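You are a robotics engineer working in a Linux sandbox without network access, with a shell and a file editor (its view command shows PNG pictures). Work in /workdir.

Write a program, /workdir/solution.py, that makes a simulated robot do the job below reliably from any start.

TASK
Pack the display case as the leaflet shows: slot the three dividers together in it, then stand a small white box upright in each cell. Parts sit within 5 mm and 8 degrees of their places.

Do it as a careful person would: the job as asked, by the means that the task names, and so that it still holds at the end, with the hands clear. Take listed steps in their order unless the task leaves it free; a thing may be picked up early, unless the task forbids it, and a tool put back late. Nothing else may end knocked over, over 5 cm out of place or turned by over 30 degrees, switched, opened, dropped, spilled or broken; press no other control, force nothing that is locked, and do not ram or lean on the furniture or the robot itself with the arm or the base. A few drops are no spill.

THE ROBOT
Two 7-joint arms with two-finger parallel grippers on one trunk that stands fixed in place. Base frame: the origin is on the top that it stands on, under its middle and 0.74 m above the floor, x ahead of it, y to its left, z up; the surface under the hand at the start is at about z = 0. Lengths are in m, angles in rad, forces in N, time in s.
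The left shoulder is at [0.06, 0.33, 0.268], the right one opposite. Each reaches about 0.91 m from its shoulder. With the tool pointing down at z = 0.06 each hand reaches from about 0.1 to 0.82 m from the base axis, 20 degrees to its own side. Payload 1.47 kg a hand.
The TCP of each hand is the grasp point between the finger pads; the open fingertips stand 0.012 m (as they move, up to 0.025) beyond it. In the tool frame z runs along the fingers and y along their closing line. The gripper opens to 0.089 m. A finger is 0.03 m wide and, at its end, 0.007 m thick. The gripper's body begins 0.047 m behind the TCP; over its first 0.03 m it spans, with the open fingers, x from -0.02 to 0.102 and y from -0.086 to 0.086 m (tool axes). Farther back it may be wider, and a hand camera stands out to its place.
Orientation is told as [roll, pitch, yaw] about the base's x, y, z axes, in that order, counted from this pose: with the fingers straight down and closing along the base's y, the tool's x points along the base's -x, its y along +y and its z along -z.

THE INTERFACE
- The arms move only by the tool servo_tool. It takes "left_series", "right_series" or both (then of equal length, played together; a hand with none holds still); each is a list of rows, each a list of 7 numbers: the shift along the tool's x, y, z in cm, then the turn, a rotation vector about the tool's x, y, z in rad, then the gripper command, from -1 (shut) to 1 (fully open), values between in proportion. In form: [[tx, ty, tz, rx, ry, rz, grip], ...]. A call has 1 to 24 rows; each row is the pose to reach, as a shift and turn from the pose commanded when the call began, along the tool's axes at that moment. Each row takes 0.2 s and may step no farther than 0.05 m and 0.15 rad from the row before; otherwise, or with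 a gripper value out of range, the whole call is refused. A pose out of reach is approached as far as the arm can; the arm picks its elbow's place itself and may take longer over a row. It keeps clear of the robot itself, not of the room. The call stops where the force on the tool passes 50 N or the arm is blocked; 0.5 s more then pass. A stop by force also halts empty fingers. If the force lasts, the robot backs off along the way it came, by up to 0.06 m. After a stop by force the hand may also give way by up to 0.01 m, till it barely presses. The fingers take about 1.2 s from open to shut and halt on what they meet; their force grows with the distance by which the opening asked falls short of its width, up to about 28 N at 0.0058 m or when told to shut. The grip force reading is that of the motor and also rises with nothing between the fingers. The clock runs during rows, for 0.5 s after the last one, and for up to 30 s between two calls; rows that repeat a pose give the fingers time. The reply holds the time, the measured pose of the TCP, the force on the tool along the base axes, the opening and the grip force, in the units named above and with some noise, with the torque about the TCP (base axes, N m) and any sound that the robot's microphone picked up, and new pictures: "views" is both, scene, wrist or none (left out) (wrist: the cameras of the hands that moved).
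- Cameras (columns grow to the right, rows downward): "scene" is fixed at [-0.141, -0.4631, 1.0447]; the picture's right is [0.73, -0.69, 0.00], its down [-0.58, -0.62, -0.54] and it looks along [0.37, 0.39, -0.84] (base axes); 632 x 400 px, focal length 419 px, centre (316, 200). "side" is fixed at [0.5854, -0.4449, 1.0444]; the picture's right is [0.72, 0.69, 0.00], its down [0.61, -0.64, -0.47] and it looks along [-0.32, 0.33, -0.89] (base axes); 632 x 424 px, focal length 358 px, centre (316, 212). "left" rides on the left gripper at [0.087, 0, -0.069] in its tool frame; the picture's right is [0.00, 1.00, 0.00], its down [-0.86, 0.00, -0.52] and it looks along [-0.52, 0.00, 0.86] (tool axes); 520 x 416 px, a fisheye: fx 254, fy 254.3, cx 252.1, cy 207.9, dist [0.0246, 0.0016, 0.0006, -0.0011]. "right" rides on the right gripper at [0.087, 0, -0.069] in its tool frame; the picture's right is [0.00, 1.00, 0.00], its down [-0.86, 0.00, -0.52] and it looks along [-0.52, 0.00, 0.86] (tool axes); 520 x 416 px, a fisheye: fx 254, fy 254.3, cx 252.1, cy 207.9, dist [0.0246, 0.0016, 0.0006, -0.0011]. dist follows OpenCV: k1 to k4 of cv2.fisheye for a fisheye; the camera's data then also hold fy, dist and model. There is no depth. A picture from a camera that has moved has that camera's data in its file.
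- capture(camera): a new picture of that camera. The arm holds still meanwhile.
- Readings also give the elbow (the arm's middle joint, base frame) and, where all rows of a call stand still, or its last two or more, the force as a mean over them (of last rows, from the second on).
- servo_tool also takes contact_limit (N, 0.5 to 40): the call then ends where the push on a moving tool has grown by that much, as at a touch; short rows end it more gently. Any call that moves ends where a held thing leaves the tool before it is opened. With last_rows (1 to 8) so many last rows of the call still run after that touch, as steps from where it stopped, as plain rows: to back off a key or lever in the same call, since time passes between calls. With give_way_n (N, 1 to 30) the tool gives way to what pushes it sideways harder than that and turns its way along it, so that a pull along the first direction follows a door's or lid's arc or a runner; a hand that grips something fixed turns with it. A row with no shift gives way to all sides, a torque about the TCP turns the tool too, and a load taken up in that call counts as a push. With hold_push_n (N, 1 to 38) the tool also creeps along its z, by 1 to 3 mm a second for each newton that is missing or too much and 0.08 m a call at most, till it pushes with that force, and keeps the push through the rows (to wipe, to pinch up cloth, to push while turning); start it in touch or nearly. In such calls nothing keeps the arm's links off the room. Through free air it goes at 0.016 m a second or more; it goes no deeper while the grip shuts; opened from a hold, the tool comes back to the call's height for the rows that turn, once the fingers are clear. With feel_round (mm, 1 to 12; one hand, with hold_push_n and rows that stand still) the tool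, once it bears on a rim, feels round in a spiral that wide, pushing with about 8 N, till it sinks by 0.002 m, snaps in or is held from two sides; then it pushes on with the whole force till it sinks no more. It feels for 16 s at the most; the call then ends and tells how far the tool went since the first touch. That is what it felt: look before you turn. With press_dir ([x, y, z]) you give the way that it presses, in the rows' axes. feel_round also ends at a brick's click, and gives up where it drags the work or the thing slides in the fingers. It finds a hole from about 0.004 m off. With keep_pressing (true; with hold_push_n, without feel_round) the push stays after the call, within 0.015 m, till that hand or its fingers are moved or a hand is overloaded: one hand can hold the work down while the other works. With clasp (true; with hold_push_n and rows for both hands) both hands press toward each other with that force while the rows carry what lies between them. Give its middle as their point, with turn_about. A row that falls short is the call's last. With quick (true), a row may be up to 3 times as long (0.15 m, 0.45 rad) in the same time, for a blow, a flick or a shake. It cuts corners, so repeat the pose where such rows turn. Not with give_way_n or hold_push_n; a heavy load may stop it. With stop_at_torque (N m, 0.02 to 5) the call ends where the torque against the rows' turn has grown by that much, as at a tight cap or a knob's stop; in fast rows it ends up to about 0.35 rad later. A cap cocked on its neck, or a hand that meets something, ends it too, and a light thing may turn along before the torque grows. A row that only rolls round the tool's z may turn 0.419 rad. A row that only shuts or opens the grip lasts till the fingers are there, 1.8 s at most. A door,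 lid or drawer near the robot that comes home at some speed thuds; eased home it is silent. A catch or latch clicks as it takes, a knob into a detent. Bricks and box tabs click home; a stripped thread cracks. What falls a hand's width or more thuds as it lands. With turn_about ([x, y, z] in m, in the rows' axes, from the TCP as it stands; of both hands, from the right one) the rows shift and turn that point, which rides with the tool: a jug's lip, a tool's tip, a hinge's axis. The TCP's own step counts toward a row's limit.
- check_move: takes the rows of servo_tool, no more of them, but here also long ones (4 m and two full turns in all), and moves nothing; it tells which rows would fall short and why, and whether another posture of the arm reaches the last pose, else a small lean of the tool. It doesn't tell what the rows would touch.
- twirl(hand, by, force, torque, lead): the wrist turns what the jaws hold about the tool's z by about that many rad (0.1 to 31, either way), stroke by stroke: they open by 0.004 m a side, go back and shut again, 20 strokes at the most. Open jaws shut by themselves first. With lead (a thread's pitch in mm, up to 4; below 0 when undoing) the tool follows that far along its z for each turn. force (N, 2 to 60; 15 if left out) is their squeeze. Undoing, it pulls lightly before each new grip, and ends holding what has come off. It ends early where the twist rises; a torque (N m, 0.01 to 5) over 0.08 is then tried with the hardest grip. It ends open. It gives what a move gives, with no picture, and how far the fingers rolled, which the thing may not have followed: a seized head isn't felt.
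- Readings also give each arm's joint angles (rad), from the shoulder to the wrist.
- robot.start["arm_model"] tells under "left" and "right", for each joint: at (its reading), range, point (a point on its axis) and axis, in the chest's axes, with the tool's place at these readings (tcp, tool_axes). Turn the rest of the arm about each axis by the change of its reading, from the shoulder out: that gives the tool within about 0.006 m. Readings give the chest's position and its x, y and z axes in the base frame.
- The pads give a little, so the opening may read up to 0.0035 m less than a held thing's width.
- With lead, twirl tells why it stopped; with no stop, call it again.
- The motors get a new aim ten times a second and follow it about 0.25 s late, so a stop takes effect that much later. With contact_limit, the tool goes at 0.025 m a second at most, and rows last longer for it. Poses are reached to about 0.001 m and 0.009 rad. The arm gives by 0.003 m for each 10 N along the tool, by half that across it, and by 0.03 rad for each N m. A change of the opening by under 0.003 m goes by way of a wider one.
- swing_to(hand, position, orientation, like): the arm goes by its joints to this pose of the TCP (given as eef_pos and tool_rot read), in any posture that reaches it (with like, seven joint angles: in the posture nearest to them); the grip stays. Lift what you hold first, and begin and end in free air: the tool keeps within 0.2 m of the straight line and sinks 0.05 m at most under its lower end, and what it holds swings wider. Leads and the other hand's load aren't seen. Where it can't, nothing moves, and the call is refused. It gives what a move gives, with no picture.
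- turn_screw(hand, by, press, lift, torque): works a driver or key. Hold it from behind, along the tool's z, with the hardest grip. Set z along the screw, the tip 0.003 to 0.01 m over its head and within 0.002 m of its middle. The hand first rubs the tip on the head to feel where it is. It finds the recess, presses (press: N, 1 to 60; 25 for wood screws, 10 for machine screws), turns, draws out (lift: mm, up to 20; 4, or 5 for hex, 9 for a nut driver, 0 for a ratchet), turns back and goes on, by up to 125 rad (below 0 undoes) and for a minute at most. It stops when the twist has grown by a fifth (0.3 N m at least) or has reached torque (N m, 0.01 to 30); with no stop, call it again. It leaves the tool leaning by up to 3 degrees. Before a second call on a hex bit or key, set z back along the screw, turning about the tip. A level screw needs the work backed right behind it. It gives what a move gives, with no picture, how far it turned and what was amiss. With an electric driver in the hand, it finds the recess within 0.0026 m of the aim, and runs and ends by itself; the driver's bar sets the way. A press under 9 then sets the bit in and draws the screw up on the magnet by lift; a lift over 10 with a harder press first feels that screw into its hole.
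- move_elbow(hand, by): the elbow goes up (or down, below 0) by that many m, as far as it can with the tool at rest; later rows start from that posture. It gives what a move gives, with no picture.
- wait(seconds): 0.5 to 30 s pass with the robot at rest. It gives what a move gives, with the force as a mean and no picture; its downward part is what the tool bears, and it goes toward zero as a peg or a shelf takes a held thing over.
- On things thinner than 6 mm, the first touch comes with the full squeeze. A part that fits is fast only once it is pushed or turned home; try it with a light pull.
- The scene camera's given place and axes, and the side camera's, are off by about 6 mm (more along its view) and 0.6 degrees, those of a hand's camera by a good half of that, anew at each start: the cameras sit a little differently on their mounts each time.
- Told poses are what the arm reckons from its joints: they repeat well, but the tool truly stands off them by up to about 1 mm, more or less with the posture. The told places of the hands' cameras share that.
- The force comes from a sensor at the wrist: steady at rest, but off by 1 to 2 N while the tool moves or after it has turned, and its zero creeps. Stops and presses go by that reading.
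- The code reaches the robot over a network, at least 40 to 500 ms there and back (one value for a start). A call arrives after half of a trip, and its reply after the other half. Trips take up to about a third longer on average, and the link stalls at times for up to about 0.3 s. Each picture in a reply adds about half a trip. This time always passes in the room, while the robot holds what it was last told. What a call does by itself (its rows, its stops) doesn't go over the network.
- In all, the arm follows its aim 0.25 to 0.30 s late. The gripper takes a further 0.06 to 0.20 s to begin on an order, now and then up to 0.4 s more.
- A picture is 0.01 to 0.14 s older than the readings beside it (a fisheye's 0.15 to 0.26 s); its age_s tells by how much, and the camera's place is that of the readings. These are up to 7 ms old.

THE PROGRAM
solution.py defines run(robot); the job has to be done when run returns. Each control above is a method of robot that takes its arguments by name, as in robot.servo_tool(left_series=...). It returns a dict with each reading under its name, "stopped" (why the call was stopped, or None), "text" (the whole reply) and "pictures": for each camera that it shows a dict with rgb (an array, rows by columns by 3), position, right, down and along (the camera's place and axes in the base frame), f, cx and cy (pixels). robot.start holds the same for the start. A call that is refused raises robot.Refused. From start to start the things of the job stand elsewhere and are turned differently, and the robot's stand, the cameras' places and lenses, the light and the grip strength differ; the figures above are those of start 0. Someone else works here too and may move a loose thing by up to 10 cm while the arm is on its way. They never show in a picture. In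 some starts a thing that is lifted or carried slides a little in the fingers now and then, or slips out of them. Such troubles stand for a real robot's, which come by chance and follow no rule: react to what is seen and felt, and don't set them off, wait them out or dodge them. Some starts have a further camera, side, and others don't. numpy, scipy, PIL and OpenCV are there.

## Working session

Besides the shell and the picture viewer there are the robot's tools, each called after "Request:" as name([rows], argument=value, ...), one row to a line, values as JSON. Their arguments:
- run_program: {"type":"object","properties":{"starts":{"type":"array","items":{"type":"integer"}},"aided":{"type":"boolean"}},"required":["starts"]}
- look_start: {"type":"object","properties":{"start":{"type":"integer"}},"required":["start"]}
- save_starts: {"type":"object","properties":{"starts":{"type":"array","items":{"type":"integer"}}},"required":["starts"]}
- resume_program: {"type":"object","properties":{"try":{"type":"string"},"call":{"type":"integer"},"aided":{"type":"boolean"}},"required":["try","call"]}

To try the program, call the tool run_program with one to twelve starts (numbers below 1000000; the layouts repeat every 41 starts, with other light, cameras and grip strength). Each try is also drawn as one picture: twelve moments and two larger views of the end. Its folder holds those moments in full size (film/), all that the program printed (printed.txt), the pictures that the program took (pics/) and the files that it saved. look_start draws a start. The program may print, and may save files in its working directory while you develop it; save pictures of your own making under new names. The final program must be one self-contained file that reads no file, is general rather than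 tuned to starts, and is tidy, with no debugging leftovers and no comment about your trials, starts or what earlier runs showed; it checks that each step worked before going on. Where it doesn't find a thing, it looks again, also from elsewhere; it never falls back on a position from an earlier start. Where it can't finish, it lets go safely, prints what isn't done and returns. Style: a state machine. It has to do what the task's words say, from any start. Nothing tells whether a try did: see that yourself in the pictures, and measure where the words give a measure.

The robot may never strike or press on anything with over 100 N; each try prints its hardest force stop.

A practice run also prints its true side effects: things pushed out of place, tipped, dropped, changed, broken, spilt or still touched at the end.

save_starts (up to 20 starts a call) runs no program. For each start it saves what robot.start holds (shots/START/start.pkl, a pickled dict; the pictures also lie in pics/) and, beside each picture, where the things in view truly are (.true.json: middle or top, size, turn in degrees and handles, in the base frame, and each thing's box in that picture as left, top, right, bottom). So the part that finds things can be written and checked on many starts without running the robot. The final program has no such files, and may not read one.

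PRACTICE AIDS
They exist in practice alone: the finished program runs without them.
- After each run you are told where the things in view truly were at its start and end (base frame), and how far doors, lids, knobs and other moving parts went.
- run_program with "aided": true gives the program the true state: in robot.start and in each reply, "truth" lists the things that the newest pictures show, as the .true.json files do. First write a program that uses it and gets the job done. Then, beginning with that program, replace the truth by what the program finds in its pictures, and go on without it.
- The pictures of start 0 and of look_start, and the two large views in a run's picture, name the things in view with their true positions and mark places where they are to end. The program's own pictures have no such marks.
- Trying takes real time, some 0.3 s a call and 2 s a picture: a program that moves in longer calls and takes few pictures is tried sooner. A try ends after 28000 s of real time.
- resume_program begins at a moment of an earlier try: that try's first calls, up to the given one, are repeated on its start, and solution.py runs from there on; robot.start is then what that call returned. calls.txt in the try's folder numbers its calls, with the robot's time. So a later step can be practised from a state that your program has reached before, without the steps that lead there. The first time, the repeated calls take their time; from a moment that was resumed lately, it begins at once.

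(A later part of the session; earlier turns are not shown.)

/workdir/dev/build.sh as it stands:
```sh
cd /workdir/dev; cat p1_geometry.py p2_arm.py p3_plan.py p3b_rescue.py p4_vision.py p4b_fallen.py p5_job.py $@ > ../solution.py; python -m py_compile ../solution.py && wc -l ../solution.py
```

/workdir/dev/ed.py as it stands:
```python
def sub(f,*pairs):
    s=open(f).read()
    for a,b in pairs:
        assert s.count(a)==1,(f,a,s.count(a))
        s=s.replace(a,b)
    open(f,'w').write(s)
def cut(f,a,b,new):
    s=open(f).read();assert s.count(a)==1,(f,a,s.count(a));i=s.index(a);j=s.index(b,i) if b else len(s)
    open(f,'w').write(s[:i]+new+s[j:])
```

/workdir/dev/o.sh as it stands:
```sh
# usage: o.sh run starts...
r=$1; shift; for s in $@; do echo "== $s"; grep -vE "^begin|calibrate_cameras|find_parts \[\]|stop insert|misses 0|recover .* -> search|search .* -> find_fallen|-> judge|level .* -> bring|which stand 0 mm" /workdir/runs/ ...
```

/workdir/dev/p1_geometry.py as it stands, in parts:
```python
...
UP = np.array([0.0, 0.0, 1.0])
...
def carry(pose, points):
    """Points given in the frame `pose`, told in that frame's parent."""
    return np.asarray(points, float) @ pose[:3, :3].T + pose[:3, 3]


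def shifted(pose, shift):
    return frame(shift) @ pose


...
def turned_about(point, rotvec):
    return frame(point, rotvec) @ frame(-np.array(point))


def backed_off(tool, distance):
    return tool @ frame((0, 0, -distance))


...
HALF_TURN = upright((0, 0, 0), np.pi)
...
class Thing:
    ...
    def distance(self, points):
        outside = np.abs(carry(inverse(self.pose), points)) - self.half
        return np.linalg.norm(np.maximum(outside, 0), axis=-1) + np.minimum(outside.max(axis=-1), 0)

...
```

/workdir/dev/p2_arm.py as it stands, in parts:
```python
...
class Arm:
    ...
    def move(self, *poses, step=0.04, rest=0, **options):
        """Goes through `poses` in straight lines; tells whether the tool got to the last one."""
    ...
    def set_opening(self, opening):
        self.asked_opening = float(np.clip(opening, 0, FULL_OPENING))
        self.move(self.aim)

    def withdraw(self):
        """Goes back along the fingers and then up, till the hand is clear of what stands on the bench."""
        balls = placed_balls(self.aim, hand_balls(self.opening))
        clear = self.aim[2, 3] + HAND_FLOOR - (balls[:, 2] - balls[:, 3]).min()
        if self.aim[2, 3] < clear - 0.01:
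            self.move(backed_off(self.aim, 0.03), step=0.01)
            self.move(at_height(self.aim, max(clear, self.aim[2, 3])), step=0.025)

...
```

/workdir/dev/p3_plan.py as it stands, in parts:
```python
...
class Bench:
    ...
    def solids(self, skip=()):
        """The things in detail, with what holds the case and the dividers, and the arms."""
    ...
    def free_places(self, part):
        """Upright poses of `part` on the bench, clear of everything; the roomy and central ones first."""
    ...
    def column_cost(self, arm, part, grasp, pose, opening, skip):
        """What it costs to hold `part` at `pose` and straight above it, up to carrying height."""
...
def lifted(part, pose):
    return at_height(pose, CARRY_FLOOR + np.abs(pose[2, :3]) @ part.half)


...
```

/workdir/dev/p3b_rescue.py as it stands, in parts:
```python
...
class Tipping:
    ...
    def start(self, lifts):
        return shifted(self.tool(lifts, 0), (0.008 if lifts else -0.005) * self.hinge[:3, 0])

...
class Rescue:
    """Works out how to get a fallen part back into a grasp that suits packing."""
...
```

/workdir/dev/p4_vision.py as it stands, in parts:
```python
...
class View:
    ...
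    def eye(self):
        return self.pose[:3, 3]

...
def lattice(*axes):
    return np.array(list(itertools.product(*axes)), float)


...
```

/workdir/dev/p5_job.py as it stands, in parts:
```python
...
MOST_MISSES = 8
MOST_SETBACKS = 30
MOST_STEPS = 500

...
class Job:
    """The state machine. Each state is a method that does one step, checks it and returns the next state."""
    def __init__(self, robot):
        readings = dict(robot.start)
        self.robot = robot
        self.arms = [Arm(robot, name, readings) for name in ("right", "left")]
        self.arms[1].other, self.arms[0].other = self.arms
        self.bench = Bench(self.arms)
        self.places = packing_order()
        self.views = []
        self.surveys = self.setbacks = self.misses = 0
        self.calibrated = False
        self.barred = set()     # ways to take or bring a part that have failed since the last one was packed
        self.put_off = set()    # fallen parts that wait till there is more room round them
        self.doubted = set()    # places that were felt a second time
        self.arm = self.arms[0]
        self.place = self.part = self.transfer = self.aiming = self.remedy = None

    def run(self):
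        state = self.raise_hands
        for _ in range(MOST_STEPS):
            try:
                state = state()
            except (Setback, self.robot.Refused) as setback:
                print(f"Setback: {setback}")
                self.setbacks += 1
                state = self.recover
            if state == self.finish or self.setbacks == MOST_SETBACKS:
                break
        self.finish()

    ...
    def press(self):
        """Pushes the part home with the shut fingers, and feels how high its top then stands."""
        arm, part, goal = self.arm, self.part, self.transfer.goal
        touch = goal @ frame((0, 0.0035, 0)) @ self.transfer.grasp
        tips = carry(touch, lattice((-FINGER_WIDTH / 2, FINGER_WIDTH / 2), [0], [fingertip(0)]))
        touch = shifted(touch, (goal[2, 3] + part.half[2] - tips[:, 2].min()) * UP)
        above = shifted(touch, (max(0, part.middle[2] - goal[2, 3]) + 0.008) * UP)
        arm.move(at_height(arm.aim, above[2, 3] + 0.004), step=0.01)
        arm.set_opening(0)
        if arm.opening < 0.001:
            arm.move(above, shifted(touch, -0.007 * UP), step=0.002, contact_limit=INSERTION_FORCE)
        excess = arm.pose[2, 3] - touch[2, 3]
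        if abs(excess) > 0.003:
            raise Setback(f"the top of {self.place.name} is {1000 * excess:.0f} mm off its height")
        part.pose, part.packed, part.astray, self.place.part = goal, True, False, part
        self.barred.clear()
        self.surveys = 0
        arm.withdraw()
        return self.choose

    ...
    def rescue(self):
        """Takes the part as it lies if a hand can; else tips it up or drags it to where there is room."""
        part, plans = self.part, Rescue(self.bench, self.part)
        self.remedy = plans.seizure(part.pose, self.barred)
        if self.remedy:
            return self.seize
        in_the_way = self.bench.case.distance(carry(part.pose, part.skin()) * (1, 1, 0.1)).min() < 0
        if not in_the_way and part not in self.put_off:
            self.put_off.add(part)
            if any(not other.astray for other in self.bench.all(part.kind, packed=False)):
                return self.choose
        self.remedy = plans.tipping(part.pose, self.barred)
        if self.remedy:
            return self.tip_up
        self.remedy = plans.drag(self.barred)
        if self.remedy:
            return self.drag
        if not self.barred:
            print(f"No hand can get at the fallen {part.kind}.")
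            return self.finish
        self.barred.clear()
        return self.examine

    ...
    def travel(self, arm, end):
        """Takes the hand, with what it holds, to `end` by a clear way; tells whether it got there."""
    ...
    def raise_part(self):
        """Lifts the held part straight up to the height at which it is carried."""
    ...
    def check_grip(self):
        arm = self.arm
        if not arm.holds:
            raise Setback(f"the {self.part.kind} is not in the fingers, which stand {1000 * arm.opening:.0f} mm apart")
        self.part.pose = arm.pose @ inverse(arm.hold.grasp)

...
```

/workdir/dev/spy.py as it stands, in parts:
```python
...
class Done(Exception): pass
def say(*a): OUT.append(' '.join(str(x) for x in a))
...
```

View /workdir/v/q.png

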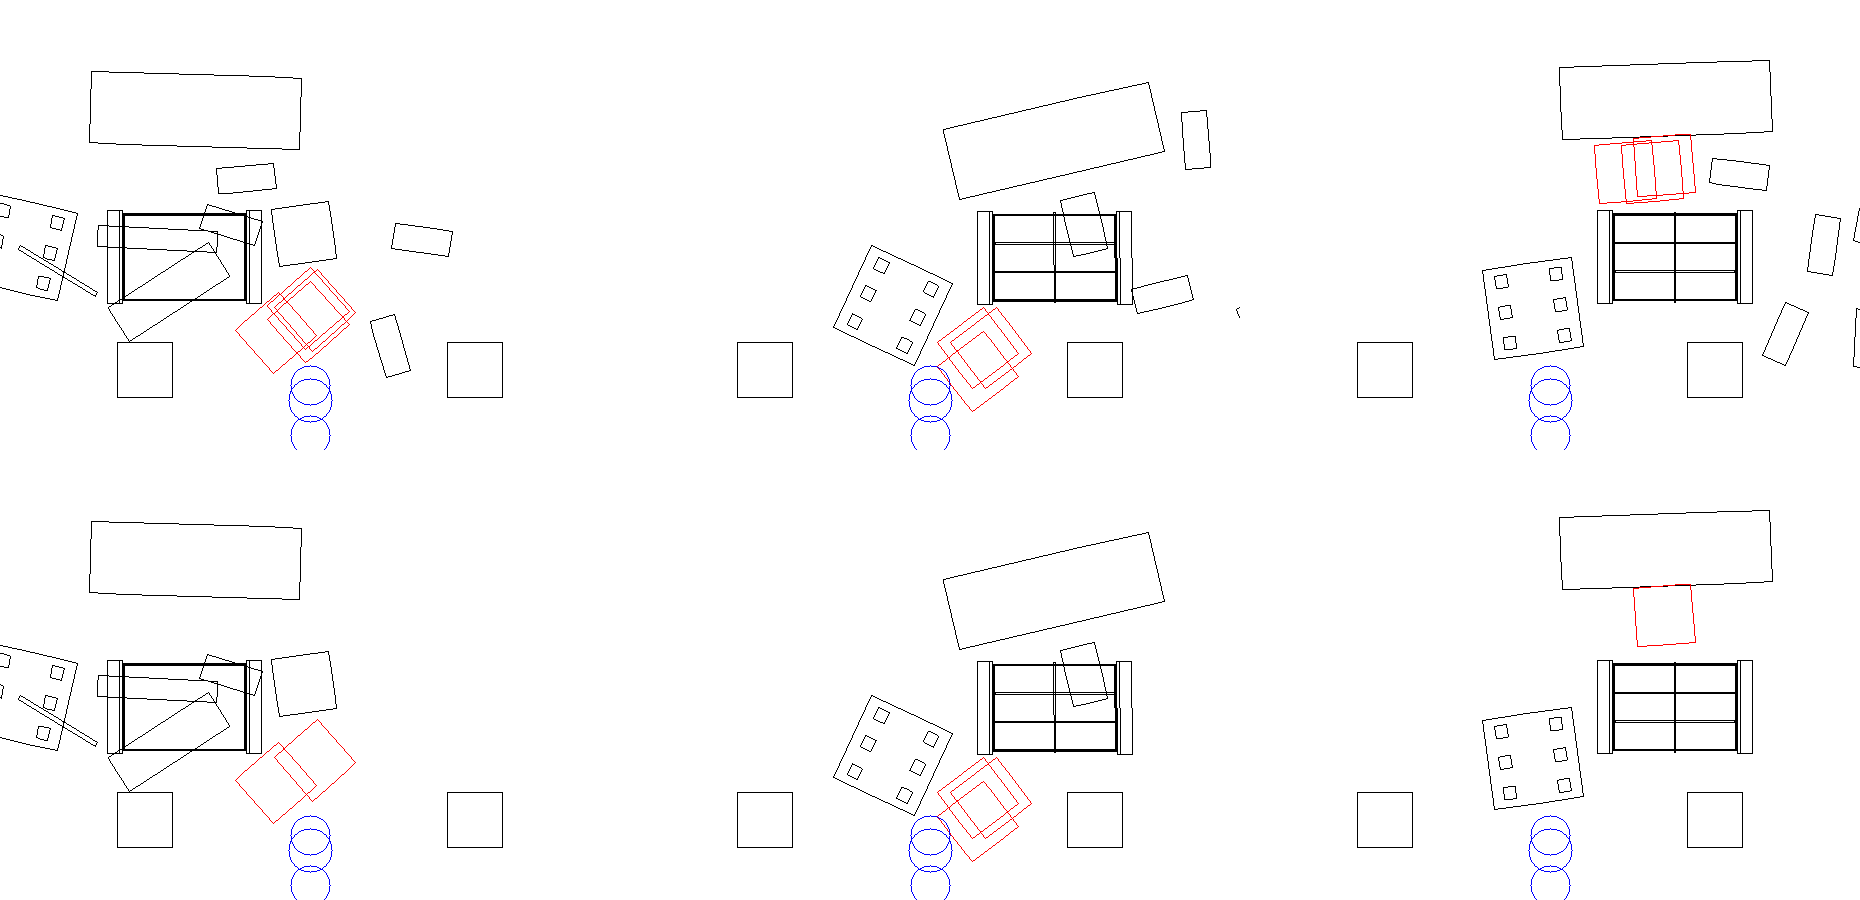

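```bash
cd /workdir/dev; cat > e3.py <<'EOF'
from ed import *
sub('p5_job.py',
("MOST_SETBACKS = 30\n","MOST_RESCUES = 16      # till the next part is packed\nMOST_SETBACKS = 30\n"),
("self.surveys = self.setbacks = self.misses = 0","self.surveys = self.setbacks = self.misses = self.rescues = 0"),
("""        self.surveys = 0
        arm.withdraw()
""","""        self.surveys = self.rescues = 0
        arm.withdraw()
"""),
("""        part, plans = self.part, Rescue(self.bench, self.part)
""","""        part, plans = self.part, Rescue(self.bench, self.part)
        self.rescues += 1
"""),
("if state == self.finish or self.setbacks == MOST_SETBACKS:","if state == self.finish or self.setbacks > MOST_SETBACKS or self.rescues > MOST_RESCUES:"))
EOF
python e3.py; cat > exp6.py <<'EOF'

# boxes laid flat on purpose, to practise tipping and dragging
_order=packing_order
def packing_order(): return _order()[3:]
class Always(set):
    def __contains__(s,x): return CUR['tag']=='rescue'
_lift=Job.lift
def lift(J):
    if not hasattr(J,'rng'):
        J.rng=np.random.default_rng(int(J.robot.start['pictures']['scene']['rgb'].sum()));J.put_off=Always();J.flats=0
    if J.flats==3: raise Done('ok')
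    J.flats+=1;a=J.arm;p=J.part;P=p.pose;g=a.hold.grasp
    J.raise_part()
    def room(Q,s):
        pts=carry(Q,lattice((-.06,0,.06),s*np.array([.04,.09,.15]),[-.03]));return min(t.distance(pts).min() for t in J.bench.solids([p])+[J.bench.case])
    C=[P]+[Q@T for Q in J.rng.permutation(J.bench.free_places(p))[:30] for T in(np.eye(4),HALF_TURN)]
    for Q in C[J.flats>1:]:
        s=max((1,-1),key=lambda s:room(Q,s));low=shifted(Q,.004*UP)@turned_about((0,s*.025,-.0575),(-s*.55,0,0))
        if room(Q,s)>.01 and np.isfinite(J.bench.column_cost(a,p,g,low,.089,[p])) and J.travel(a,lifted(p,Q)@g): break
    else: raise Done('no room')
    a.move(shifted(Q,.01*UP)@g,low@g,step=.02);a.set_opening(.089);a.move(backed_off(a.aim,.05));a.withdraw();a.set_opening(0);p.pose=low;say('FLAT',low[:2,3]*1e3)
    J.check_grip()
Job.lift=lift;CUR['names'][lift]='lift'
CUR['limit']=1700;MOST_SETBACKS=8
EOF
sh build.sh spy.py exp6.py
```

```text
2542 ../solution.py
```

Request:
run_program(starts=[112,113,114,115,116,117,118,119,120,121], aided=true)

```text
start 112: the program ran to its end; ended at 697 s after 315 calls; force stops 0; side effects: cocktail box is still touched; picture: runs/018_start112/film.png
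truly, at the start (base frame, m): short divider middle [0.163, 0.473, 0.052], turned -79.0 degrees; long divider middle [0.224, 0.485, 0.052], turned -79.0 degrees; long divider middle [0.285, 0.498, 0.052], turned -79.0 degrees; small white box middle [0.298, -0.106, 0.058], turned -164.0 degrees; small white box middle [0.202, -0.271, 0.058], turned -104.0 degrees; small white box middle [0.13, -0.012, 0.058], turned 90.0 degrees; small white box middle [0.308, -0.249, 0.058], turned -70.0 degrees; small white box middle [0.468, -0.068, 0.058], turned -22.0 degrees; small white box middle [0.446, -0.254, 0.058], turned 171.0 degrees; leaflet middle [0.576, 0.241, 0.133], turned -77.0 degrees; display case middle [0.285, 0.15, 0.04], turned -90.0 degrees; divider stand middle [0.224, 0.485, 0.015], turned -79.0 degrees
truly, at the end (base frame, m): short divider middle [0.163, 0.473, 0.052], turned -79.0 degrees; long divider middle [0.224, 0.485, 0.052], turned -79.0 degrees; long divider middle [0.285, 0.498, 0.052], turned -79.0 degrees; small white box middle [0.298, -0.106, 0.058], turned -164.0 degrees; small white box middle [0.202, -0.271, 0.058], turned -104.0 degrees; small white box middle [0.13, -0.012, 0.202], turned 90.0 degrees; small white box middle [0.308, -0.249, 0.058], turned -70.0 degrees; small white box middle [0.54, -0.121, 0.058], turned 135.0 degrees; small white box middle [0.446, -0.254, 0.058], turned 171.0 degrees; display case middle [0.285, 0.15, 0.04], turned -90.0 degrees
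Setback: the box is not in the fingers, which stand 0 mm apart

start 113: the program ran to its end; ended at 184 s after 97 calls; force stops 0; side effects: cocktail box is still touched; picture: runs/018_start113/film.png
truly, at the start (base frame, m): short divider middle [0.267, 0.45, 0.052], turned -90.0 degrees; long divider middle [0.329, 0.449, 0.052], turned -90.0 degrees; long divider middle [0.391, 0.449, 0.052], turned -90.0 degrees; small white box middle [0.144, -0.062, 0.058], turned 77.0 degrees; small white box middle [0.212, -0.218, 0.058], turned 17.0 degrees; small white box middle [0.398, -0.078, 0.058], turned -169.0 degrees; small white box middle [0.347, -0.23, 0.058], turned 57.0 degrees; small white box middle [0.491, -0.243, 0.058], turned -76.0 degrees; small white box middle [0.448, 0.077, 0.058], turned 99.0 degrees; leaflet middle [0.617, 0.143, 0.133], turned -93.0 degrees; divider stand middle [0.329, 0.449, 0.015], turned -90.0 degrees; display case middle [0.285, 0.15, 0.04], turned -90.0 degrees
truly, at the end (base frame, m): short divider middle [0.267, 0.45, 0.052], turned -90.0 degrees; long divider middle [0.329, 0.449, 0.052], turned -90.0 degrees; long divider middle [0.391, 0.449, 0.052], turned -90.0 degrees; small white box middle [0.144, -0.062, 0.058], turned 77.0 degrees; small white box middle [0.212, -0.218, 0.058], turned 17.0 degrees; small white box middle [0.398, -0.078, 0.058], turned -169.0 degrees; small white box middle [0.347, -0.23, 0.058], turned 57.0 degrees; small white box middle [0.491, -0.243, 0.058], turned -76.0 degrees; small white box middle [0.448, 0.077, 0.202], turned 99.0 degrees; leaflet middle [0.617, 0.143, 0.133], turned -93.0 degrees; display case middle [0.285, 0.15, 0.04], turned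 -90.0 degrees

start 114: the program ran to its end; ended at 191 s after 97 calls; force stops 0; side effects: cocktail box is still touched; picture: runs/018_start114/film.png
truly, at the start (base frame, m): short divider middle [0.321, 0.465, 0.052], turned -83.0 degrees; long divider middle [0.383, 0.473, 0.052], turned -83.0 degrees; long divider middle [0.444, 0.481, 0.052], turned -83.0 degrees; small white box middle [0.127, 0.129, 0.058], turned -107.0 degrees; small white box middle [0.153, -0.119, 0.058], turned -115.0 degrees; small white box middle [0.463, 0.146, 0.058], turned -91.0 degrees; small white box middle [0.428, -0.124, 0.058], turned -105.0 degrees; small white box middle [0.288, -0.13, 0.058], turned 68.0 degrees; small white box middle [0.379, -0.301, 0.058], turned -35.0 degrees; divider stand middle [0.383, 0.473, 0.015], turned -83.0 degrees; leaflet middle [0.619, 0.17, 0.133], turned -90.0 degrees; display case middle [0.285, 0.15, 0.04], turned -90.0 degrees; marker pen middle [0.62, -0.42, 0.009], turned -25.0 degrees
truly, at the end (base frame, m): short divider middle [0.321, 0.465, 0.052], turned -83.0 degrees; long divider middle [0.383, 0.473, 0.052], turned -83.0 degrees; long divider middle [0.444, 0.481, 0.052], turned -83.0 degrees; small white box middle [0.127, 0.129, 0.058], turned -107.0 degrees; small white box middle [0.153, -0.119, 0.202], turned -115.0 degrees; small white box middle [0.463, 0.146, 0.058], turned -91.0 degrees; small white box middle [0.428, -0.124, 0.058], turned -105.0 degrees; small white box middle [0.288, -0.13, 0.058], turned 68.0 degrees; small white box middle [0.379, -0.301, 0.058], turned -35.0 degrees; display case middle [0.285, 0.15, 0.04], turned -90.0 degrees

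start 115: the program ran to its end; ended at 1264 s after 511 calls; force stops 0; side effects: none; picture: runs/018_start115/film.png
truly, at the start (base frame, m): short divider middle [0.157, 0.484, 0.052], turned -66.0 degrees; long divider middle [0.214, 0.508, 0.052], turned -66.0 degrees; long divider middle [0.271, 0.533, 0.052], turned -66.0 degrees; small white box middle [0.184, -0.147, 0.058], turned 79.0 degrees; small white box middle [0.21, -0.305, 0.058], turned -167.0 degrees; small white box middle [0.223, -0.039, 0.058], turned 1.0 degrees; small white box middle [0.361, -0.241, 0.058], turned -93.0 degrees; small white box middle [0.368, -0.106, 0.058], turned 97.0 degrees; small white box middle [0.557, -0.23, 0.058], turned 37.0 degrees; leaflet middle [0.53, 0.122, 0.133], turned -88.0 degrees; display case middle [0.285, 0.15, 0.04], turned -90.0 degrees; divider stand middle [0.214, 0.508, 0.015], turned -66.0 degrees
truly, at the end (base frame, m): short divider middle [0.157, 0.484, 0.052], turned -66.0 degrees; long divider middle [0.214, 0.508, 0.052], turned -66.0 degrees; long divider middle [0.271, 0.533, 0.052], turned -66.0 degrees; small white box middle [0.141, -0.181, 0.025], turned 78.0 degrees; small white box middle [0.21, -0.305, 0.058], turned -167.0 degrees; small white box middle [0.223, -0.039, 0.058], turned 1.0 degrees; small white box middle [0.361, -0.241, 0.058], turned -93.0 degrees; small white box middle [0.368, -0.106, 0.058], turned 97.0 degrees; small white box middle [0.557, -0.23, 0.058], turned 37.0 degrees
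Setback: the box is not in the fingers, which stand 0 mm apart

start 116: the program ran to its end; ended at 995 s after 431 calls; force stops 0; side effects: none; picture: runs/018_start116/film.png
truly, at the start (base frame, m): short divider middle [0.173, 0.5, 0.052], turned -82.0 degrees; long divider middle [0.235, 0.509, 0.052], turned -82.0 degrees; long divider middle [0.296, 0.517, 0.052], turned -82.0 degrees; small white box middle [0.13, 0.093, 0.058], turned 102.0 degrees; small white box middle [0.25, -0.072, 0.058], turned -80.0 degrees; small white box middle [0.342, 0.036, 0.058], turned -81.0 degrees; small white box middle [0.453, -0.217, 0.058], turned 171.0 degrees; small white box middle [0.093, -0.095, 0.058], turned 75.0 degrees; small white box middle [0.554, -0.078, 0.058], turned -155.0 degrees; leaflet middle [0.535, 0.391, 0.133], turned -89.0 degrees; display case middle [0.285, 0.25, 0.04], turned -90.0 degrees; divider stand middle [0.235, 0.509, 0.015], turned -82.0 degrees; marker pen middle [0.62, -0.32, 0.009], turned -25.0 degrees
truly, at the end (base frame, m): short divider middle [0.173, 0.5, 0.052], turned -82.0 degrees; long divider middle [0.235, 0.509, 0.052], turned -82.0 degrees; long divider middle [0.296, 0.517, 0.052], turned -82.0 degrees; small white box middle [0.444, 0.039, 0.025], turned 106.0 degrees; small white box middle [0.25, -0.072, 0.058], turned -80.0 degrees; small white box middle [0.342, 0.036, 0.058], turned -81.0 degrees; small white box middle [0.453, -0.217, 0.058], turned 171.0 degrees; small white box middle [0.093, -0.095, 0.058], turned 75.0 degrees; small white box middle [0.554, -0.078, 0.058], turned -155.0 degrees; display case middle [0.285, 0.25, 0.04], turned -90.0 degrees; leaflet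 middle [0.535, 0.391, 0.133], turned -89.0 degrees
Setback: the box is not in the fingers, which stand 0 mm apart

start 117: the program ran to its end; ended at 1220 s after 542 calls; force stops 0; side effects: none; picture: runs/018_start117/film.png
truly, at the start (base frame, m): short divider middle [0.207, 0.086, 0.052], turned -85.0 degrees; long divider middle [0.269, 0.091, 0.052], turned -85.0 degrees; long divider middle [0.331, 0.097, 0.052], turned -85.0 degrees; small white box middle [0.534, -0.583, 0.058], turned 106.0 degrees; small white box middle [0.122, -0.495, 0.058], turned 4.0 degrees; small white box middle [0.327, -0.502, 0.058], turned 158.0 degrees; small white box middle [0.304, -0.679, 0.058], turned -142.0 degrees; small white box middle [0.47, -0.372, 0.058], turned 85.0 degrees; small white box middle [0.132, -0.716, 0.058], turned -140.0 degrees; leaflet middle [0.635, -0.194, 0.133], turned -91.0 degrees; display case middle [0.285, -0.25, 0.04], turned -90.0 degrees; divider stand middle [0.269, 0.091, 0.015], turned -85.0 degrees
truly, at the end (base frame, m): short divider middle [0.205, 0.087, 0.052], turned -86.0 degrees; long divider middle [0.267, 0.091, 0.052], turned -86.0 degrees; long divider middle [0.329, 0.096, 0.052], turned -86.0 degrees; small white box middle [0.534, -0.583, 0.058], turned 106.0 degrees; small white box middle [0.122, -0.495, 0.058], turned 4.0 degrees; small white box middle [0.327, -0.502, 0.058], turned 158.0 degrees; small white box middle [0.304, -0.679, 0.058], turned -142.0 degrees; small white box middle [0.5, 0.2, 0.058], turned 90.0 degrees; small white box middle [0.132, -0.716, 0.058], turned -140.0 degrees; masking tape middle [0.62, 0.32, 0.013], turned -90.0 degrees; divider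 stand middle [0.267, 0.091, 0.015], turned -86.0 degrees
Setback: the box is not in the fingers, which stand 0 mm apart
Setback: the box is not in the fingers, which stand 64 mm apart

start 118: the program ran to its end; ended at 169 s after 91 calls; force stops 0; side effects: cocktail box is still touched; picture: runs/018_start118/film.png
truly, at the start (base frame, m): short divider middle [0.166, 0.532, 0.052], turned -57.0 degrees; long divider middle [0.218, 0.565, 0.052], turned -57.0 degrees; long divider middle [0.271, 0.598, 0.052], turned -57.0 degrees; small white box middle [0.121, 0.007, 0.058], turned 135.0 degrees; small white box middle [0.153, -0.149, 0.058], turned 119.0 degrees; small white box middle [0.438, 0.255, 0.058], turned 121.0 degrees; small white box middle [0.302, -0.128, 0.058], turned -132.0 degrees; small white box middle [0.421, 0.029, 0.058], turned -40.0 degrees; small white box middle [0.614, -0.063, 0.058], turned -50.0 degrees; display case middle [0.285, 0.25, 0.04], turned -90.0 degrees; leaflet middle [0.622, 0.293, 0.133], turned -91.0 degrees; divider stand middle [0.218, 0.565, 0.015], turned -57.0 degrees
truly, at the end (base frame, m): short divider middle [0.166, 0.532, 0.052], turned -57.0 degrees; long divider middle [0.218, 0.565, 0.052], turned -57.0 degrees; long divider middle [0.271, 0.598, 0.052], turned -57.0 degrees; small white box middle [0.121, 0.007, 0.058], turned 135.0 degrees; small white box middle [0.153, -0.149, 0.058], turned 119.0 degrees; small white box middle [0.439, 0.256, 0.202], turned 121.0 degrees; small white box middle [0.302, -0.128, 0.058], turned -132.0 degrees; small white box middle [0.421, 0.029, 0.058], turned -40.0 degrees; small white box middle [0.614, -0.063, 0.058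], turned -50.0 degrees; leaflet middle [0.622, 0.293, 0.133], turned -91.0 degrees; display case middle [0.285, 0.25, 0.04], turned -90.0 degrees

start 119: the program ran to its end; ended at 188 s after 95 calls; force stops 0; side effects: cocktail box is still touched; picture: runs/018_start119/film.png
truly, at the start (base frame, m): short divider middle [0.181, 0.532, 0.052], turned -95.0 degrees; long divider middle [0.243, 0.526, 0.052], turned -95.0 degrees; long divider middle [0.304, 0.521, 0.052], turned -95.0 degrees; small white box middle [0.156, -0.022, 0.058], turned 18.0 degrees; small white box middle [0.162, -0.171, 0.058], turned -127.0 degrees; small white box middle [0.309, -0.019, 0.058], turned -158.0 degrees; small white box middle [0.294, -0.267, 0.058], turned -164.0 degrees; small white box middle [0.507, -0.037, 0.058], turned 4.0 degrees; small white box middle [0.422, -0.221, 0.058], turned -105.0 degrees; leaflet middle [0.57, 0.35, 0.133], turned -80.0 degrees; divider stand middle [0.243, 0.526, 0.015], turned -95.0 degrees; display case middle [0.285, 0.25, 0.04], turned -90.0 degrees; marker pen middle [0.62, -0.32, 0.009], turned -25.0 degrees
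truly, at the end (base frame, m): short divider middle [0.181, 0.532, 0.052], turned -95.0 degrees; long divider middle [0.243, 0.526, 0.052], turned -95.0 degrees; long divider middle [0.304, 0.521, 0.052], turned -95.0 degrees; small white box middle [0.155, -0.021, 0.203], turned 18.0 degrees; small white box middle [0.162, -0.171, 0.058], turned -127.0 degrees; small white box middle [0.309, -0.019, 0.058], turned -158.0 degrees; small white box middle [0.294, -0.267, 0.058], turned -164.0 degrees; small white box middle [0.507, -0.037, 0.058], turned 4.0 degrees; small white box middle [0.422, -0.221, 0.058], turned -105.0 degrees; display case middle [0.285, 0.25, 0.04], turned -90.0 degrees

start 120: the program ran to its end; ended at 210 s after 95 calls; force stops 0; side effects: cocktail box is still touched; picture: runs/018_start120/film.png
truly, at the start (base frame, m): short divider middle [0.206, 0.545, 0.052], turned -72.0 degrees; long divider middle [0.265, 0.564, 0.052], turned -72.0 degrees; long divider middle [0.324, 0.583, 0.052], turned -72.0 degrees; small white box middle [0.175, 0.02, 0.058], turned 169.0 degrees; small white box middle [0.102, -0.173, 0.058], turned 164.0 degrees; small white box middle [0.456, -0.014, 0.058], turned -167.0 degrees; small white box middle [0.384, -0.154, 0.058], turned 109.0 degrees; small white box middle [0.448, 0.3, 0.058], turned 17.0 degrees; small white box middle [0.131, -0.061, 0.058], turned 4.0 degrees; divider stand middle [0.265, 0.564, 0.015], turned -72.0 degrees; display case middle [0.285, 0.25, 0.04], turned -90.0 degrees; leaflet middle [0.63, 0.283, 0.133], turned -91.0 degrees
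truly, at the end (base frame, m): short divider middle [0.206, 0.545, 0.052], turned -72.0 degrees; long divider middle [0.265, 0.564, 0.052], turned -72.0 degrees; long divider middle [0.324, 0.583, 0.052], turned -72.0 degrees; small white box middle [0.175, 0.02, 0.058], turned 169.0 degrees; small white box middle [0.102, -0.173, 0.058], turned 164.0 degrees; small white box middle [0.456, -0.014, 0.058], turned -167.0 degrees; small white box middle [0.384, -0.154, 0.058], turned 109.0 degrees; small white box middle [0.448, 0.3, 0.202], turned 18.0 degrees; small white box middle [0.131, -0.061, 0.058], turned 4.0 degrees; leaflet middle [0.63, 0.283, 0.133], turned -91.0 degrees; display case middle [0.285, 0.25, 0.04], turned -90.0 degrees; divider stand middle [0.265, 0.564, 0.015], turned -72.0 degrees

start 121: the program ran to its end; ended at 1068 s after 462 calls; force stops 0; side effects: none; picture: runs/018_start121/film.png
truly, at the start (base frame, m): short divider middle [0.182, 0.478, 0.052], turned -73.0 degrees; long divider middle [0.241, 0.496, 0.052], turned -73.0 degrees; long divider middle [0.301, 0.514, 0.052], turned -73.0 degrees; small white box middle [0.22, -0.059, 0.058], turned -144.0 degrees; small white box middle [0.485, -0.148, 0.058], turned -136.0 degrees; small white box middle [0.163, -0.204, 0.058], turned -118.0 degrees; small white box middle [0.336, -0.169, 0.058], turned -105.0 degrees; small white box middle [0.434, -0.001, 0.058], turned 106.0 degrees; small white box middle [0.43, -0.336, 0.058], turned -37.0 degrees; leaflet middle [0.602, 0.218, 0.133], turned -87.0 degrees; display case middle [0.285, 0.15, 0.04], turned -90.0 degrees; divider stand middle [0.241, 0.496, 0.015], turned -73.0 degrees
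truly, at the end (base frame, m): short divider middle [0.182, 0.478, 0.052], turned -73.0 degrees; long divider middle [0.241, 0.496, 0.052], turned -73.0 degrees; long divider middle [0.301, 0.514, 0.052], turned -73.0 degrees; small white box middle [0.22, -0.059, 0.058], turned -144.0 degrees; small white box middle [0.485, -0.148, 0.058], turned -136.0 degrees; small white box middle [0.163, -0.204, 0.058], turned -118.0 degrees; small white box middle [0.336, -0.169, 0.058], turned -105.0 degrees; small white box middle [0.421, 0.464, 0.025], turned -160.0 degrees; small white box middle [0.43, -0.336, 0.058], turned -37.0 degrees; divider stand middle [0.241, 0.496, 0.015], turned -73.0 degrees; leaflet middle [0.602, 0.218, 0.133], turned -87.0 degrees; masking tape middle [0.62, 0.72, 0.013], turned -90.0 degrees; display case middle [0.285, 0.15, 0.04], turned -90.0 degrees
Setback: the box is not in the fingers, which stand 0 mm apart
```

```bash
cd /workdir/dev; sh o.sh 018 112 117 | grep -v "found box" | cut -c1-150; sh o.sh 018 115 | head -30| cut -c1-150
```

```text
== 112
131 #17 choose the far left box left cost 0.0 lean 0.0 off 0 [468.  -68.9] 
FLAT [523.9 -96.1]
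283 #27 rescue drag 
   stop drag row 9 (right hand): the force on the tool changed [575.2 -59.   73.9] F [0.4, 0.1, 0.6]
334 #27 drag right -> examine
360 #31 rescue tip_up 
   stop tip_up row 14 (right hand): the force on the tool change [ 599.6 -120.8   60.1] F [0.9, -0.8, -0.7]
   both [-0.7, 0.8, -1.0] [0.7, -2.0, 1.9]
   both [-0.2, -0.1, -0.4] [-1.2, -1.6, 4.4]
445 #31 tip_up left -> examine
479 #35 rescue seize left first 0 cost 0.8 slant 0.7 at [ 54.5   0.  -22.3] suits False
520 #35 seize left -> regrasp
520 #35 regrasp cost 0.0 slant 0.70 tilt 1.6 [ 540. -120.]
   stop set_down row 15 (left hand): the force on the tool changed [ 563.1 -120.1  114.3] F [0.1, -0.3, 0.6]
544 #35 set_down left -> examine
570 #39 rescue seize left first 0 cost 0.6 slant 0.7 at [-54.5   0.   17.7] suits False
609 #39 seize left -> regrasp
609 #39 regrasp cost 0.0 slant 0.87 tilt 0.0 [ 540. -120.]
   stop set_down row 15 (left hand): the force on the tool changed [501.6 -82.   76. ] F [0.0, -0.4, 0.4]
634 #39 set_down left -> examine
659 #43 choose the far left box left cost 0.0 lean 0.0 off 0 [129.2 -12.2] 
DONE no room
real s 961 cpu 140
== 117
99 #15 choose the far left box right cost 0.0 lean 0.0 off 0 [ 470.8 -373.3] 
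FLAT [426.3  40. ]
   found long divider 0.46 [269.  91.  52.] tilt 1 err [ 0.2 -0.4  0.4  0.7]
   found long divider 0.44 [266.  92.  57.] tilt 9 err [-2.7  0.7  4.6  9.5]
   found long divider 0.37 [330.  96.  53.] tilt 2 err [ 0.7 -0.1  1.2 -1. ]
   found long divider 0.37 [330.  97.  54.] tilt 2 err [ 1.   0.6  1.7 -1. ]
231 #25 rescue drag 
   stop drag row 5 (right hand): the force on the tool changed [407.   39.6  93.2] F [0.3, 0.2, 0.5]
282 #25 drag right -> examine
   found long divider 0.44 [269.  91.  53.] tilt 1 err [-0.  -0.3  0.7  0.6]
   found long divider 0.44 [269.  90.  51.] tilt 0 err [-0.3 -0.6 -0.6  0.4]
   found long divider 0.44 [329.  97.  51.] tilt 2 err [-0.3  0.8 -1.1 -0.8]
   found long divider 0.45 [328.  97.  50.] tilt 177 err [ -0.5   1.   -1.5 174.4]
304 #29 rescue seize right first 0 cost 1.8 slant 0.9 at [54.5  0.  17.7] suits False
>>> Setback: the box is not in the fingers, which stand 64 mm apart
   stop recover row 3 (right hand): the force on the tool changed [395.8  -6.4  51.4] F [0.9, 0.7, 1.3]
   found long divider 0.46 [269.  90.  51.] tilt 0 err [-0.1 -0.7 -0.8  0.1]
   found long divider 0.47 [269.  91.  51.] tilt 1 err [-0.4 -0.  -1.   0.5]
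   found long divider 0.42 [329.  97.  50.] tilt 4 err [-0.4  1.5 -1.7  0.9]
   found long divider 0.43 [329.  97.  50.] tilt 4 err [-0.5  1.  -2.2  1.1]
412 #36 rescue drag 
   stop drag row 5 (right hand): the force on the tool changed [413.3  52.5  92. ] F [0.4, -0.1, 1.1]
463 #36 drag right -> examine
   found long divider 0.44 [329.  96.  51.] tilt 3 err [ 0.2 -0.5 -0.5 -0. ]
   found long divider 0.43 [329.  97.  51.] tilt 177 err [ -0.3   0.8  -1.4 174. ]
484 #40 rescue tip_up 
   stop tip_up row 12 (right hand): the force on the tool change [416.  -26.1  58.6] F [-0.3, -1.7, 0.1]
   both [0.2, 3.4, -2.5] [-0.8, -3.6, 2.3]
   both [-0.1, 0.0, -0.7] [-0.3, -0.2, 0.4]
576 #40 tip_up left -> examine
   found long divider 0.49 [328.  97.  51.] tilt 3 err [-0.8  0.7 -0.7 -0.2]
   found long divider 0.49 [328.  97.  51.] tilt 3 err [-0.7  1.1 -0.5 -0.5]
606 #44 rescue tip_up 
   stop tip_up row 13 (left hand): the force on the tool changed [394.  149.3  58.5] F [-0.3, 0.7, -0.6]
   both [-0.4, 3.0, 1.8] [0.7, -3.3, -3.0]
   both [0.4, -0.5, -0.5] [-0.2, -0.5, 0.1]
697 #44 tip_up right -> examine
   found long divider 0.45 [328.  98.  51.] tilt 2 err [-0.9  1.8 -1.1 -0.9]
   found long divider 0.46 [328.  98.  51.] tilt 2 err [-0.8  1.9 -0.8 -0.7]
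725 #48 rescue drag 
   stop drag row 6 (right hand): the force on the tool changed [433.5  30.2  79.2] F [-0.1, -0.5, 0.2]
779 #48 drag right -> examine
   found long divider 0.45 [329.  97.  53.] tilt 3 err [-0.   0.6  0.6  0.5]
   found long divider 0.45 [329.  96.  53.] tilt 3 err [-0.2 -0.   0.7  0. ]
802 #52 rescue drag 
   stop drag row 8 (right hand): the force on the tool changed [431.3  24.5  74.3] F [0.5, 0.5, 1.1]
852 #52 drag right -> examine
   found long divider 0.54 [329.  98.  52.] tilt 3 err [ 0.   2.1  0.3 -0.5]
   found long divider 0.55 [329.  98.  52.] tilt 3 err [-0.   2.  -0.1 -0.5]
873 #56 rescue drag 
   stop drag row 7 (right hand): the force on the tool changed [446.9   2.   74. ] F [-0.3, -0.2, 1.0]
922 #56 drag right -> examine
   found long divider 0.48 [328.  96.  53.] tilt 5 err [-0.7 -0.3  0.8  1.9]
   found long divider 0.49 [328.  96.  52.] tilt 5 err [-0.6  0.1  0.5  1.7]
944 #60 rescue tip_up 
   stop tip_up row 14 (left hand): the force on the tool changed [512.1   3.4  59.5] F [1.4, 0.2, -0.4]
   both [2.9, -0.2, 2.1] [0.3, 0.6, 0.4]
   both [1.5, 1.7, 2.7] [0.6, 0.5, -0.2]
1027 #60 tip_up right -> examine
   found long divider 0.41 [267.  90.  52.] tilt 0 err [ 0.4 -0.6  0.2  0.5]
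   found long divider 0.41 [267.  92.  52.] tilt 1 err [ 0.1  0.7 -0.4  0.7]
   found long divider 0.39 [330.  96.  52.] tilt 1 err [ 1.   0.3 -0.   1. ]
   found long divider 0.40 [330.  96.  52.] tilt 1 err [ 1.   0.4 -0.   1.1]
1056 #64 rescue seize right first 0 cost 2.6 slant 0.7 at [ -2.3   0.  -54.5] suits False
1113 #64 seize right -> regrasp
1113 #64 regrasp cost 0.2 slant 0.87 tilt 1.6 [500. 200.]
   stop set_down row 14 (right hand): the force on the tool change [500.  146.7  60.2] F [-0.9, 0.3, 0.6]
1136 #64 set_down right -> examine
1168 #68 rescue seize left first 0 cost 0.6 slant 0.7 at [54.5  0.  -2.3] suits False
1198 #68 seize left -> regrasp
1198 #68 regrasp cost 0.2 slant 0.87 tilt 0.0 [500. 200.]
   stop set_down row 15 (left hand): the force on the tool changed [500.1 254.9  55.6] F [0.6, -0.3, 0.2]
1220 #68 set_down left -> examine
DONE TIME
real s 1710 cpu 405
== 115
110 #17 choose the far left box left cost 0.0 lean 0.0 off 0 [ 182.5 -148.1] 
FLAT [ 149.7 -140.7]
   found box 1.04 [  90. -129.   26.] tilt 91 err [0.1 0.5 0.5 1.4]
   found box 1.08 [  89. -128.   27.] tilt 85 err [-1.3  2.1  1.7 -4.6]
   found box 1.01 [  91. -129.   26.] tilt 92 err [0.9 1.5 0.6 1.9]
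   found box 0.69 [224. -37.  57.] tilt 1 err [ 1.1  1.7 -0.6  0.7]
   found box 0.70 [224. -37.  57.] tilt 1 err [ 1.1  1.6 -0.7  0.7]
250 #27 rescue drag 
   stop drag row 8 (left hand): the force on the tool changed  [  89.5 -128.4   74.5] F [-0.2, 0.6, 1.4]
310 #27 drag left -> examine
   found box 1.03 [ 113. -143.   26.] tilt 93 err [0.9 1.1 0.8 2.7]
   found box 0.74 [225. -37.  57.] tilt 1 err [ 1.8  1.8 -1.5  0.8]
   found box 0.75 [224. -38.  58.] tilt 1 err [ 1.2  1.4 -0.3  0.8]
346 #31 rescue tip_up 
   stop tip_up row 13 (left hand): the force on the tool changed [ 182.9 -158.    60.5] F [1.1, -0.4, -0.4]
   both [2.3, 0.1, 1.5] [-2.3, 0.7, -2.2]
   both [-0.1, 0.0, -0.2] [0.0, 0.2, -0.1]
   HEARD thud
449 #31 tip_up right -> examine
   found box 1.03 [  83. -132.   26.] tilt 92 err [0.5 1.5 1.  2.1]
   found box 0.70 [224. -37.  57.] tilt 0 err [ 0.9  2.  -1.1  0.5]
   found box 0.70 [224. -37.  57.] tilt 0 err [ 0.6  1.5 -0.5  0.2]
508 #35 rescue drag 
   stop drag row 9 (left hand): the force on the tool changed  [  81.3 -133.    74.6] F [-0.1, 0.2, 0.4]
580 #35 drag left -> examine
   found box 1.01 [  95. -155.   26.] tilt 93 err [1.1 1.4 0.8 2.7]
   found box 0.68 [224. -38.  57.] tilt 1 err [ 0.9  1.4 -0.6  0.9]
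   found box 0.69 [224. -37.  57.] tilt 2 err [ 1.   1.8 -0.5  1.5]
   found box 0.77 [ 212. -305.   58.] tilt 2 err [ 2.  -0.2 -0.1  1.5]
```

```bash
cd /workdir/dev; cat > o2.sh <<'EOF'
r=$1; shift; for s in $@; do sh o.sh $r $s | awk '/found/{if(!f)print;f=1;next}{f=0;print}' | grep -vE "stop (drag|set_down|tip_up)|-> examine|-> regrasp" | sed 's/err \[.*//' | cut -c1-120 | tr '\n' '|' | sed 's/| */|/g;s/  */ /g'; echo; done
EOF
sh o2.sh 018 115 116 121 117
```

```text
== 115|110 #17 choose the far left box left cost 0.0 lean 0.0 off 0 [ 182.5 -148.1] |FLAT [ 149.7 -140.7]|found box 1.04 [ 90. -129. 26.] tilt 91 |250 #27 rescue drag |found box 1.03 [ 113. -143. 26.] tilt 93 |346 #31 rescue tip_up |both [2.3, 0.1, 1.5] [-2.3, 0.7, -2.2]|both [-0.1, 0.0, -0.2] [0.0, 0.2, -0.1]|HEARD thud|found box 1.03 [ 83. -132. 26.] tilt 92 |508 #35 rescue drag |found box 1.01 [ 95. -155. 26.] tilt 93 |614 #39 rescue drag |found box 1.02 [ 122. -156. 26.] tilt 93 |719 #43 rescue tip_up |both [2.5, -0.2, 1.6] [-2.1, -0.2, -3.1]|both [-0.1, 0.0, 0.0] [0.3, 0.0, -0.5]|HEARD thud|found box 1.07 [ 94. -144. 25.] tilt 92 |894 #47 rescue drag |found box 1.02 [ 103. -161. 26.] tilt 92 |998 #51 rescue drag |found box 1.00 [ 131. -161. 25.] tilt 93 |1105 #55 rescue drag |found box 0.96 [ 142. -182. 26.] tilt 94 |1208 #59 rescue examine |found box 0.94 [ 142. -181. 28.] tilt 95 |DONE TIME|real s 1741 cpu 385|
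== 116|117 #16 choose the far left box left cost 0.0 lean 0.0 off 0 [130.2 93.4] |FLAT [493.7 80. ]|found box 1.16 [553. 80. 27.] tilt 87 |252 #26 rescue drag |found box 1.08 [470. 33. 25.] tilt 89 |330 #30 rescue drag |found box 1.08 [441. -14. 25.] tilt 91 |415 #34 rescue drag |found box 1.09 [441. -9. 25.] tilt 92 |491 #38 rescue drag |found box 1.14 [440. 18. 25.] tilt 91 |566 #42 rescue drag |found box 1.13 [440. 41. 24.] tilt 91 |642 #46 rescue drag |found box 1.15 [454. 18. 25.] tilt 92 |719 #50 rescue drag |found box 1.15 [449. 28. 25.] tilt 91 |792 #54 rescue drag |found box 1.14 [442. 42. 25.] tilt 91 |864 #58 rescue drag |found box 1.16 [443. 13. 25.] tilt 91 |941 #62 rescue drag |DONE TIME|real s 1729 cpu 609|
== 121|115 #17 choose the far left box left cost 0.0 lean 0.0 off 0 [433.6 -0.9] |FLAT [540. 513.7]|found box 1.23 [538. 574. 24.] tilt 89 |244 #27 rescue drag |found box 1.05 [491. 490. 26.] tilt 92 |322 #31 rescue drag |found box 1.08 [432. 490. 25.] tilt 91 |395 #35 rescue drag |found box 1.02 [418. 464. 26.] tilt 91 |472 #39 rescue drag |found box 1.05 [418. 438. 26.] tilt 91 |547 #43 rescue drag |found box 1.01 [418. 466. 26.] tilt 91 |624 #47 rescue drag |found box 1.04 [418. 439. 26.] tilt 91 |702 #51 rescue drag |found box 1.02 [419. 467. 25.] tilt 91 |779 #55 rescue drag |found box 1.07 [419. 439. 26.] tilt 91 |857 #59 rescue drag |found box 1.04 [421. 466. 26.] tilt 91 |935 #63 rescue drag |found box 1.04 [421. 439. 26.] tilt 91 |1011 #67 rescue drag |DONE TIME|real s 1715 cpu 566|
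== 117|99 #15 choose the far left box right cost 0.0 lean 0.0 off 0 [ 470.8 -373.3] |FLAT [426.3 40. ]|found box 1.02 [400. 37. 43.] tilt 74 |231 #25 rescue drag |found box 0.98 [406. 48. 40.] tilt 75 |304 #29 rescue seize right first 0 cost 1.8 slant 0.9 at [54.5 0. 17.7] suits False|>>> Setback: the box is not in the fingers, which stand 64 mm apart|stop recover row 3 (right hand): the force on the tool changed [395.8 -6.4 51.4] F [0.9, 0.7, 1.3]|found box 1.03 [407. 50. 42.] tilt 76 |412 #36 rescue drag |found box 1.09 [409. 45. 30.] tilt 86 |484 #40 rescue tip_up |both [0.2, 3.4, -2.5] [-0.8, -3.6, 2.3]|both [-0.1, 0.0, -0.7] [-0.3, -0.2, 0.4]|found box 0.94 [412. 80. 30.] tilt 85 |606 #44 rescue tip_up |both [-0.4, 3.0, 1.8] [0.7, -3.3, -3.0]|both [0.4, -0.5, -0.5] [-0.2, -0.5, 0.1]|found box 1.11 [433. 30. 28.] tilt 88 |725 #48 rescue drag |found box 1.15 [432. 24. 24.] tilt 90 |802 #52 rescue drag |found box 1.11 [447. 2. 25.] tilt 90 |873 #56 rescue drag |found box 1.05 [447. -24. 25.] tilt 92 |944 #60 rescue tip_up |both [2.9, -0.2, 2.1] [0.3, 0.6, 0.4]|both [1.5, 1.7, 2.7] [0.6, 0.5, -0.2]|found box 0.82 [378. -48. 59.] tilt 178 |1056 #64 rescue seize right first 0 cost 2.6 slant 0.7 at [ -2.3 0. -54.5] suits False|1113 #64 regrasp cost 0.2 slant 0.87 tilt 1.6 [500. 200.]|found box 1.01 [499. 200. 57.] tilt 90 |1168 #68 rescue seize left first 0 cost 0.6 slant 0.7 at [54.5 0. -2.3] suits False|1198 #68 regrasp cost 0.2 slant 0.87 tilt 0.0 [500. 200.]|DONE TIME|real s 1710 cpu 405|
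```

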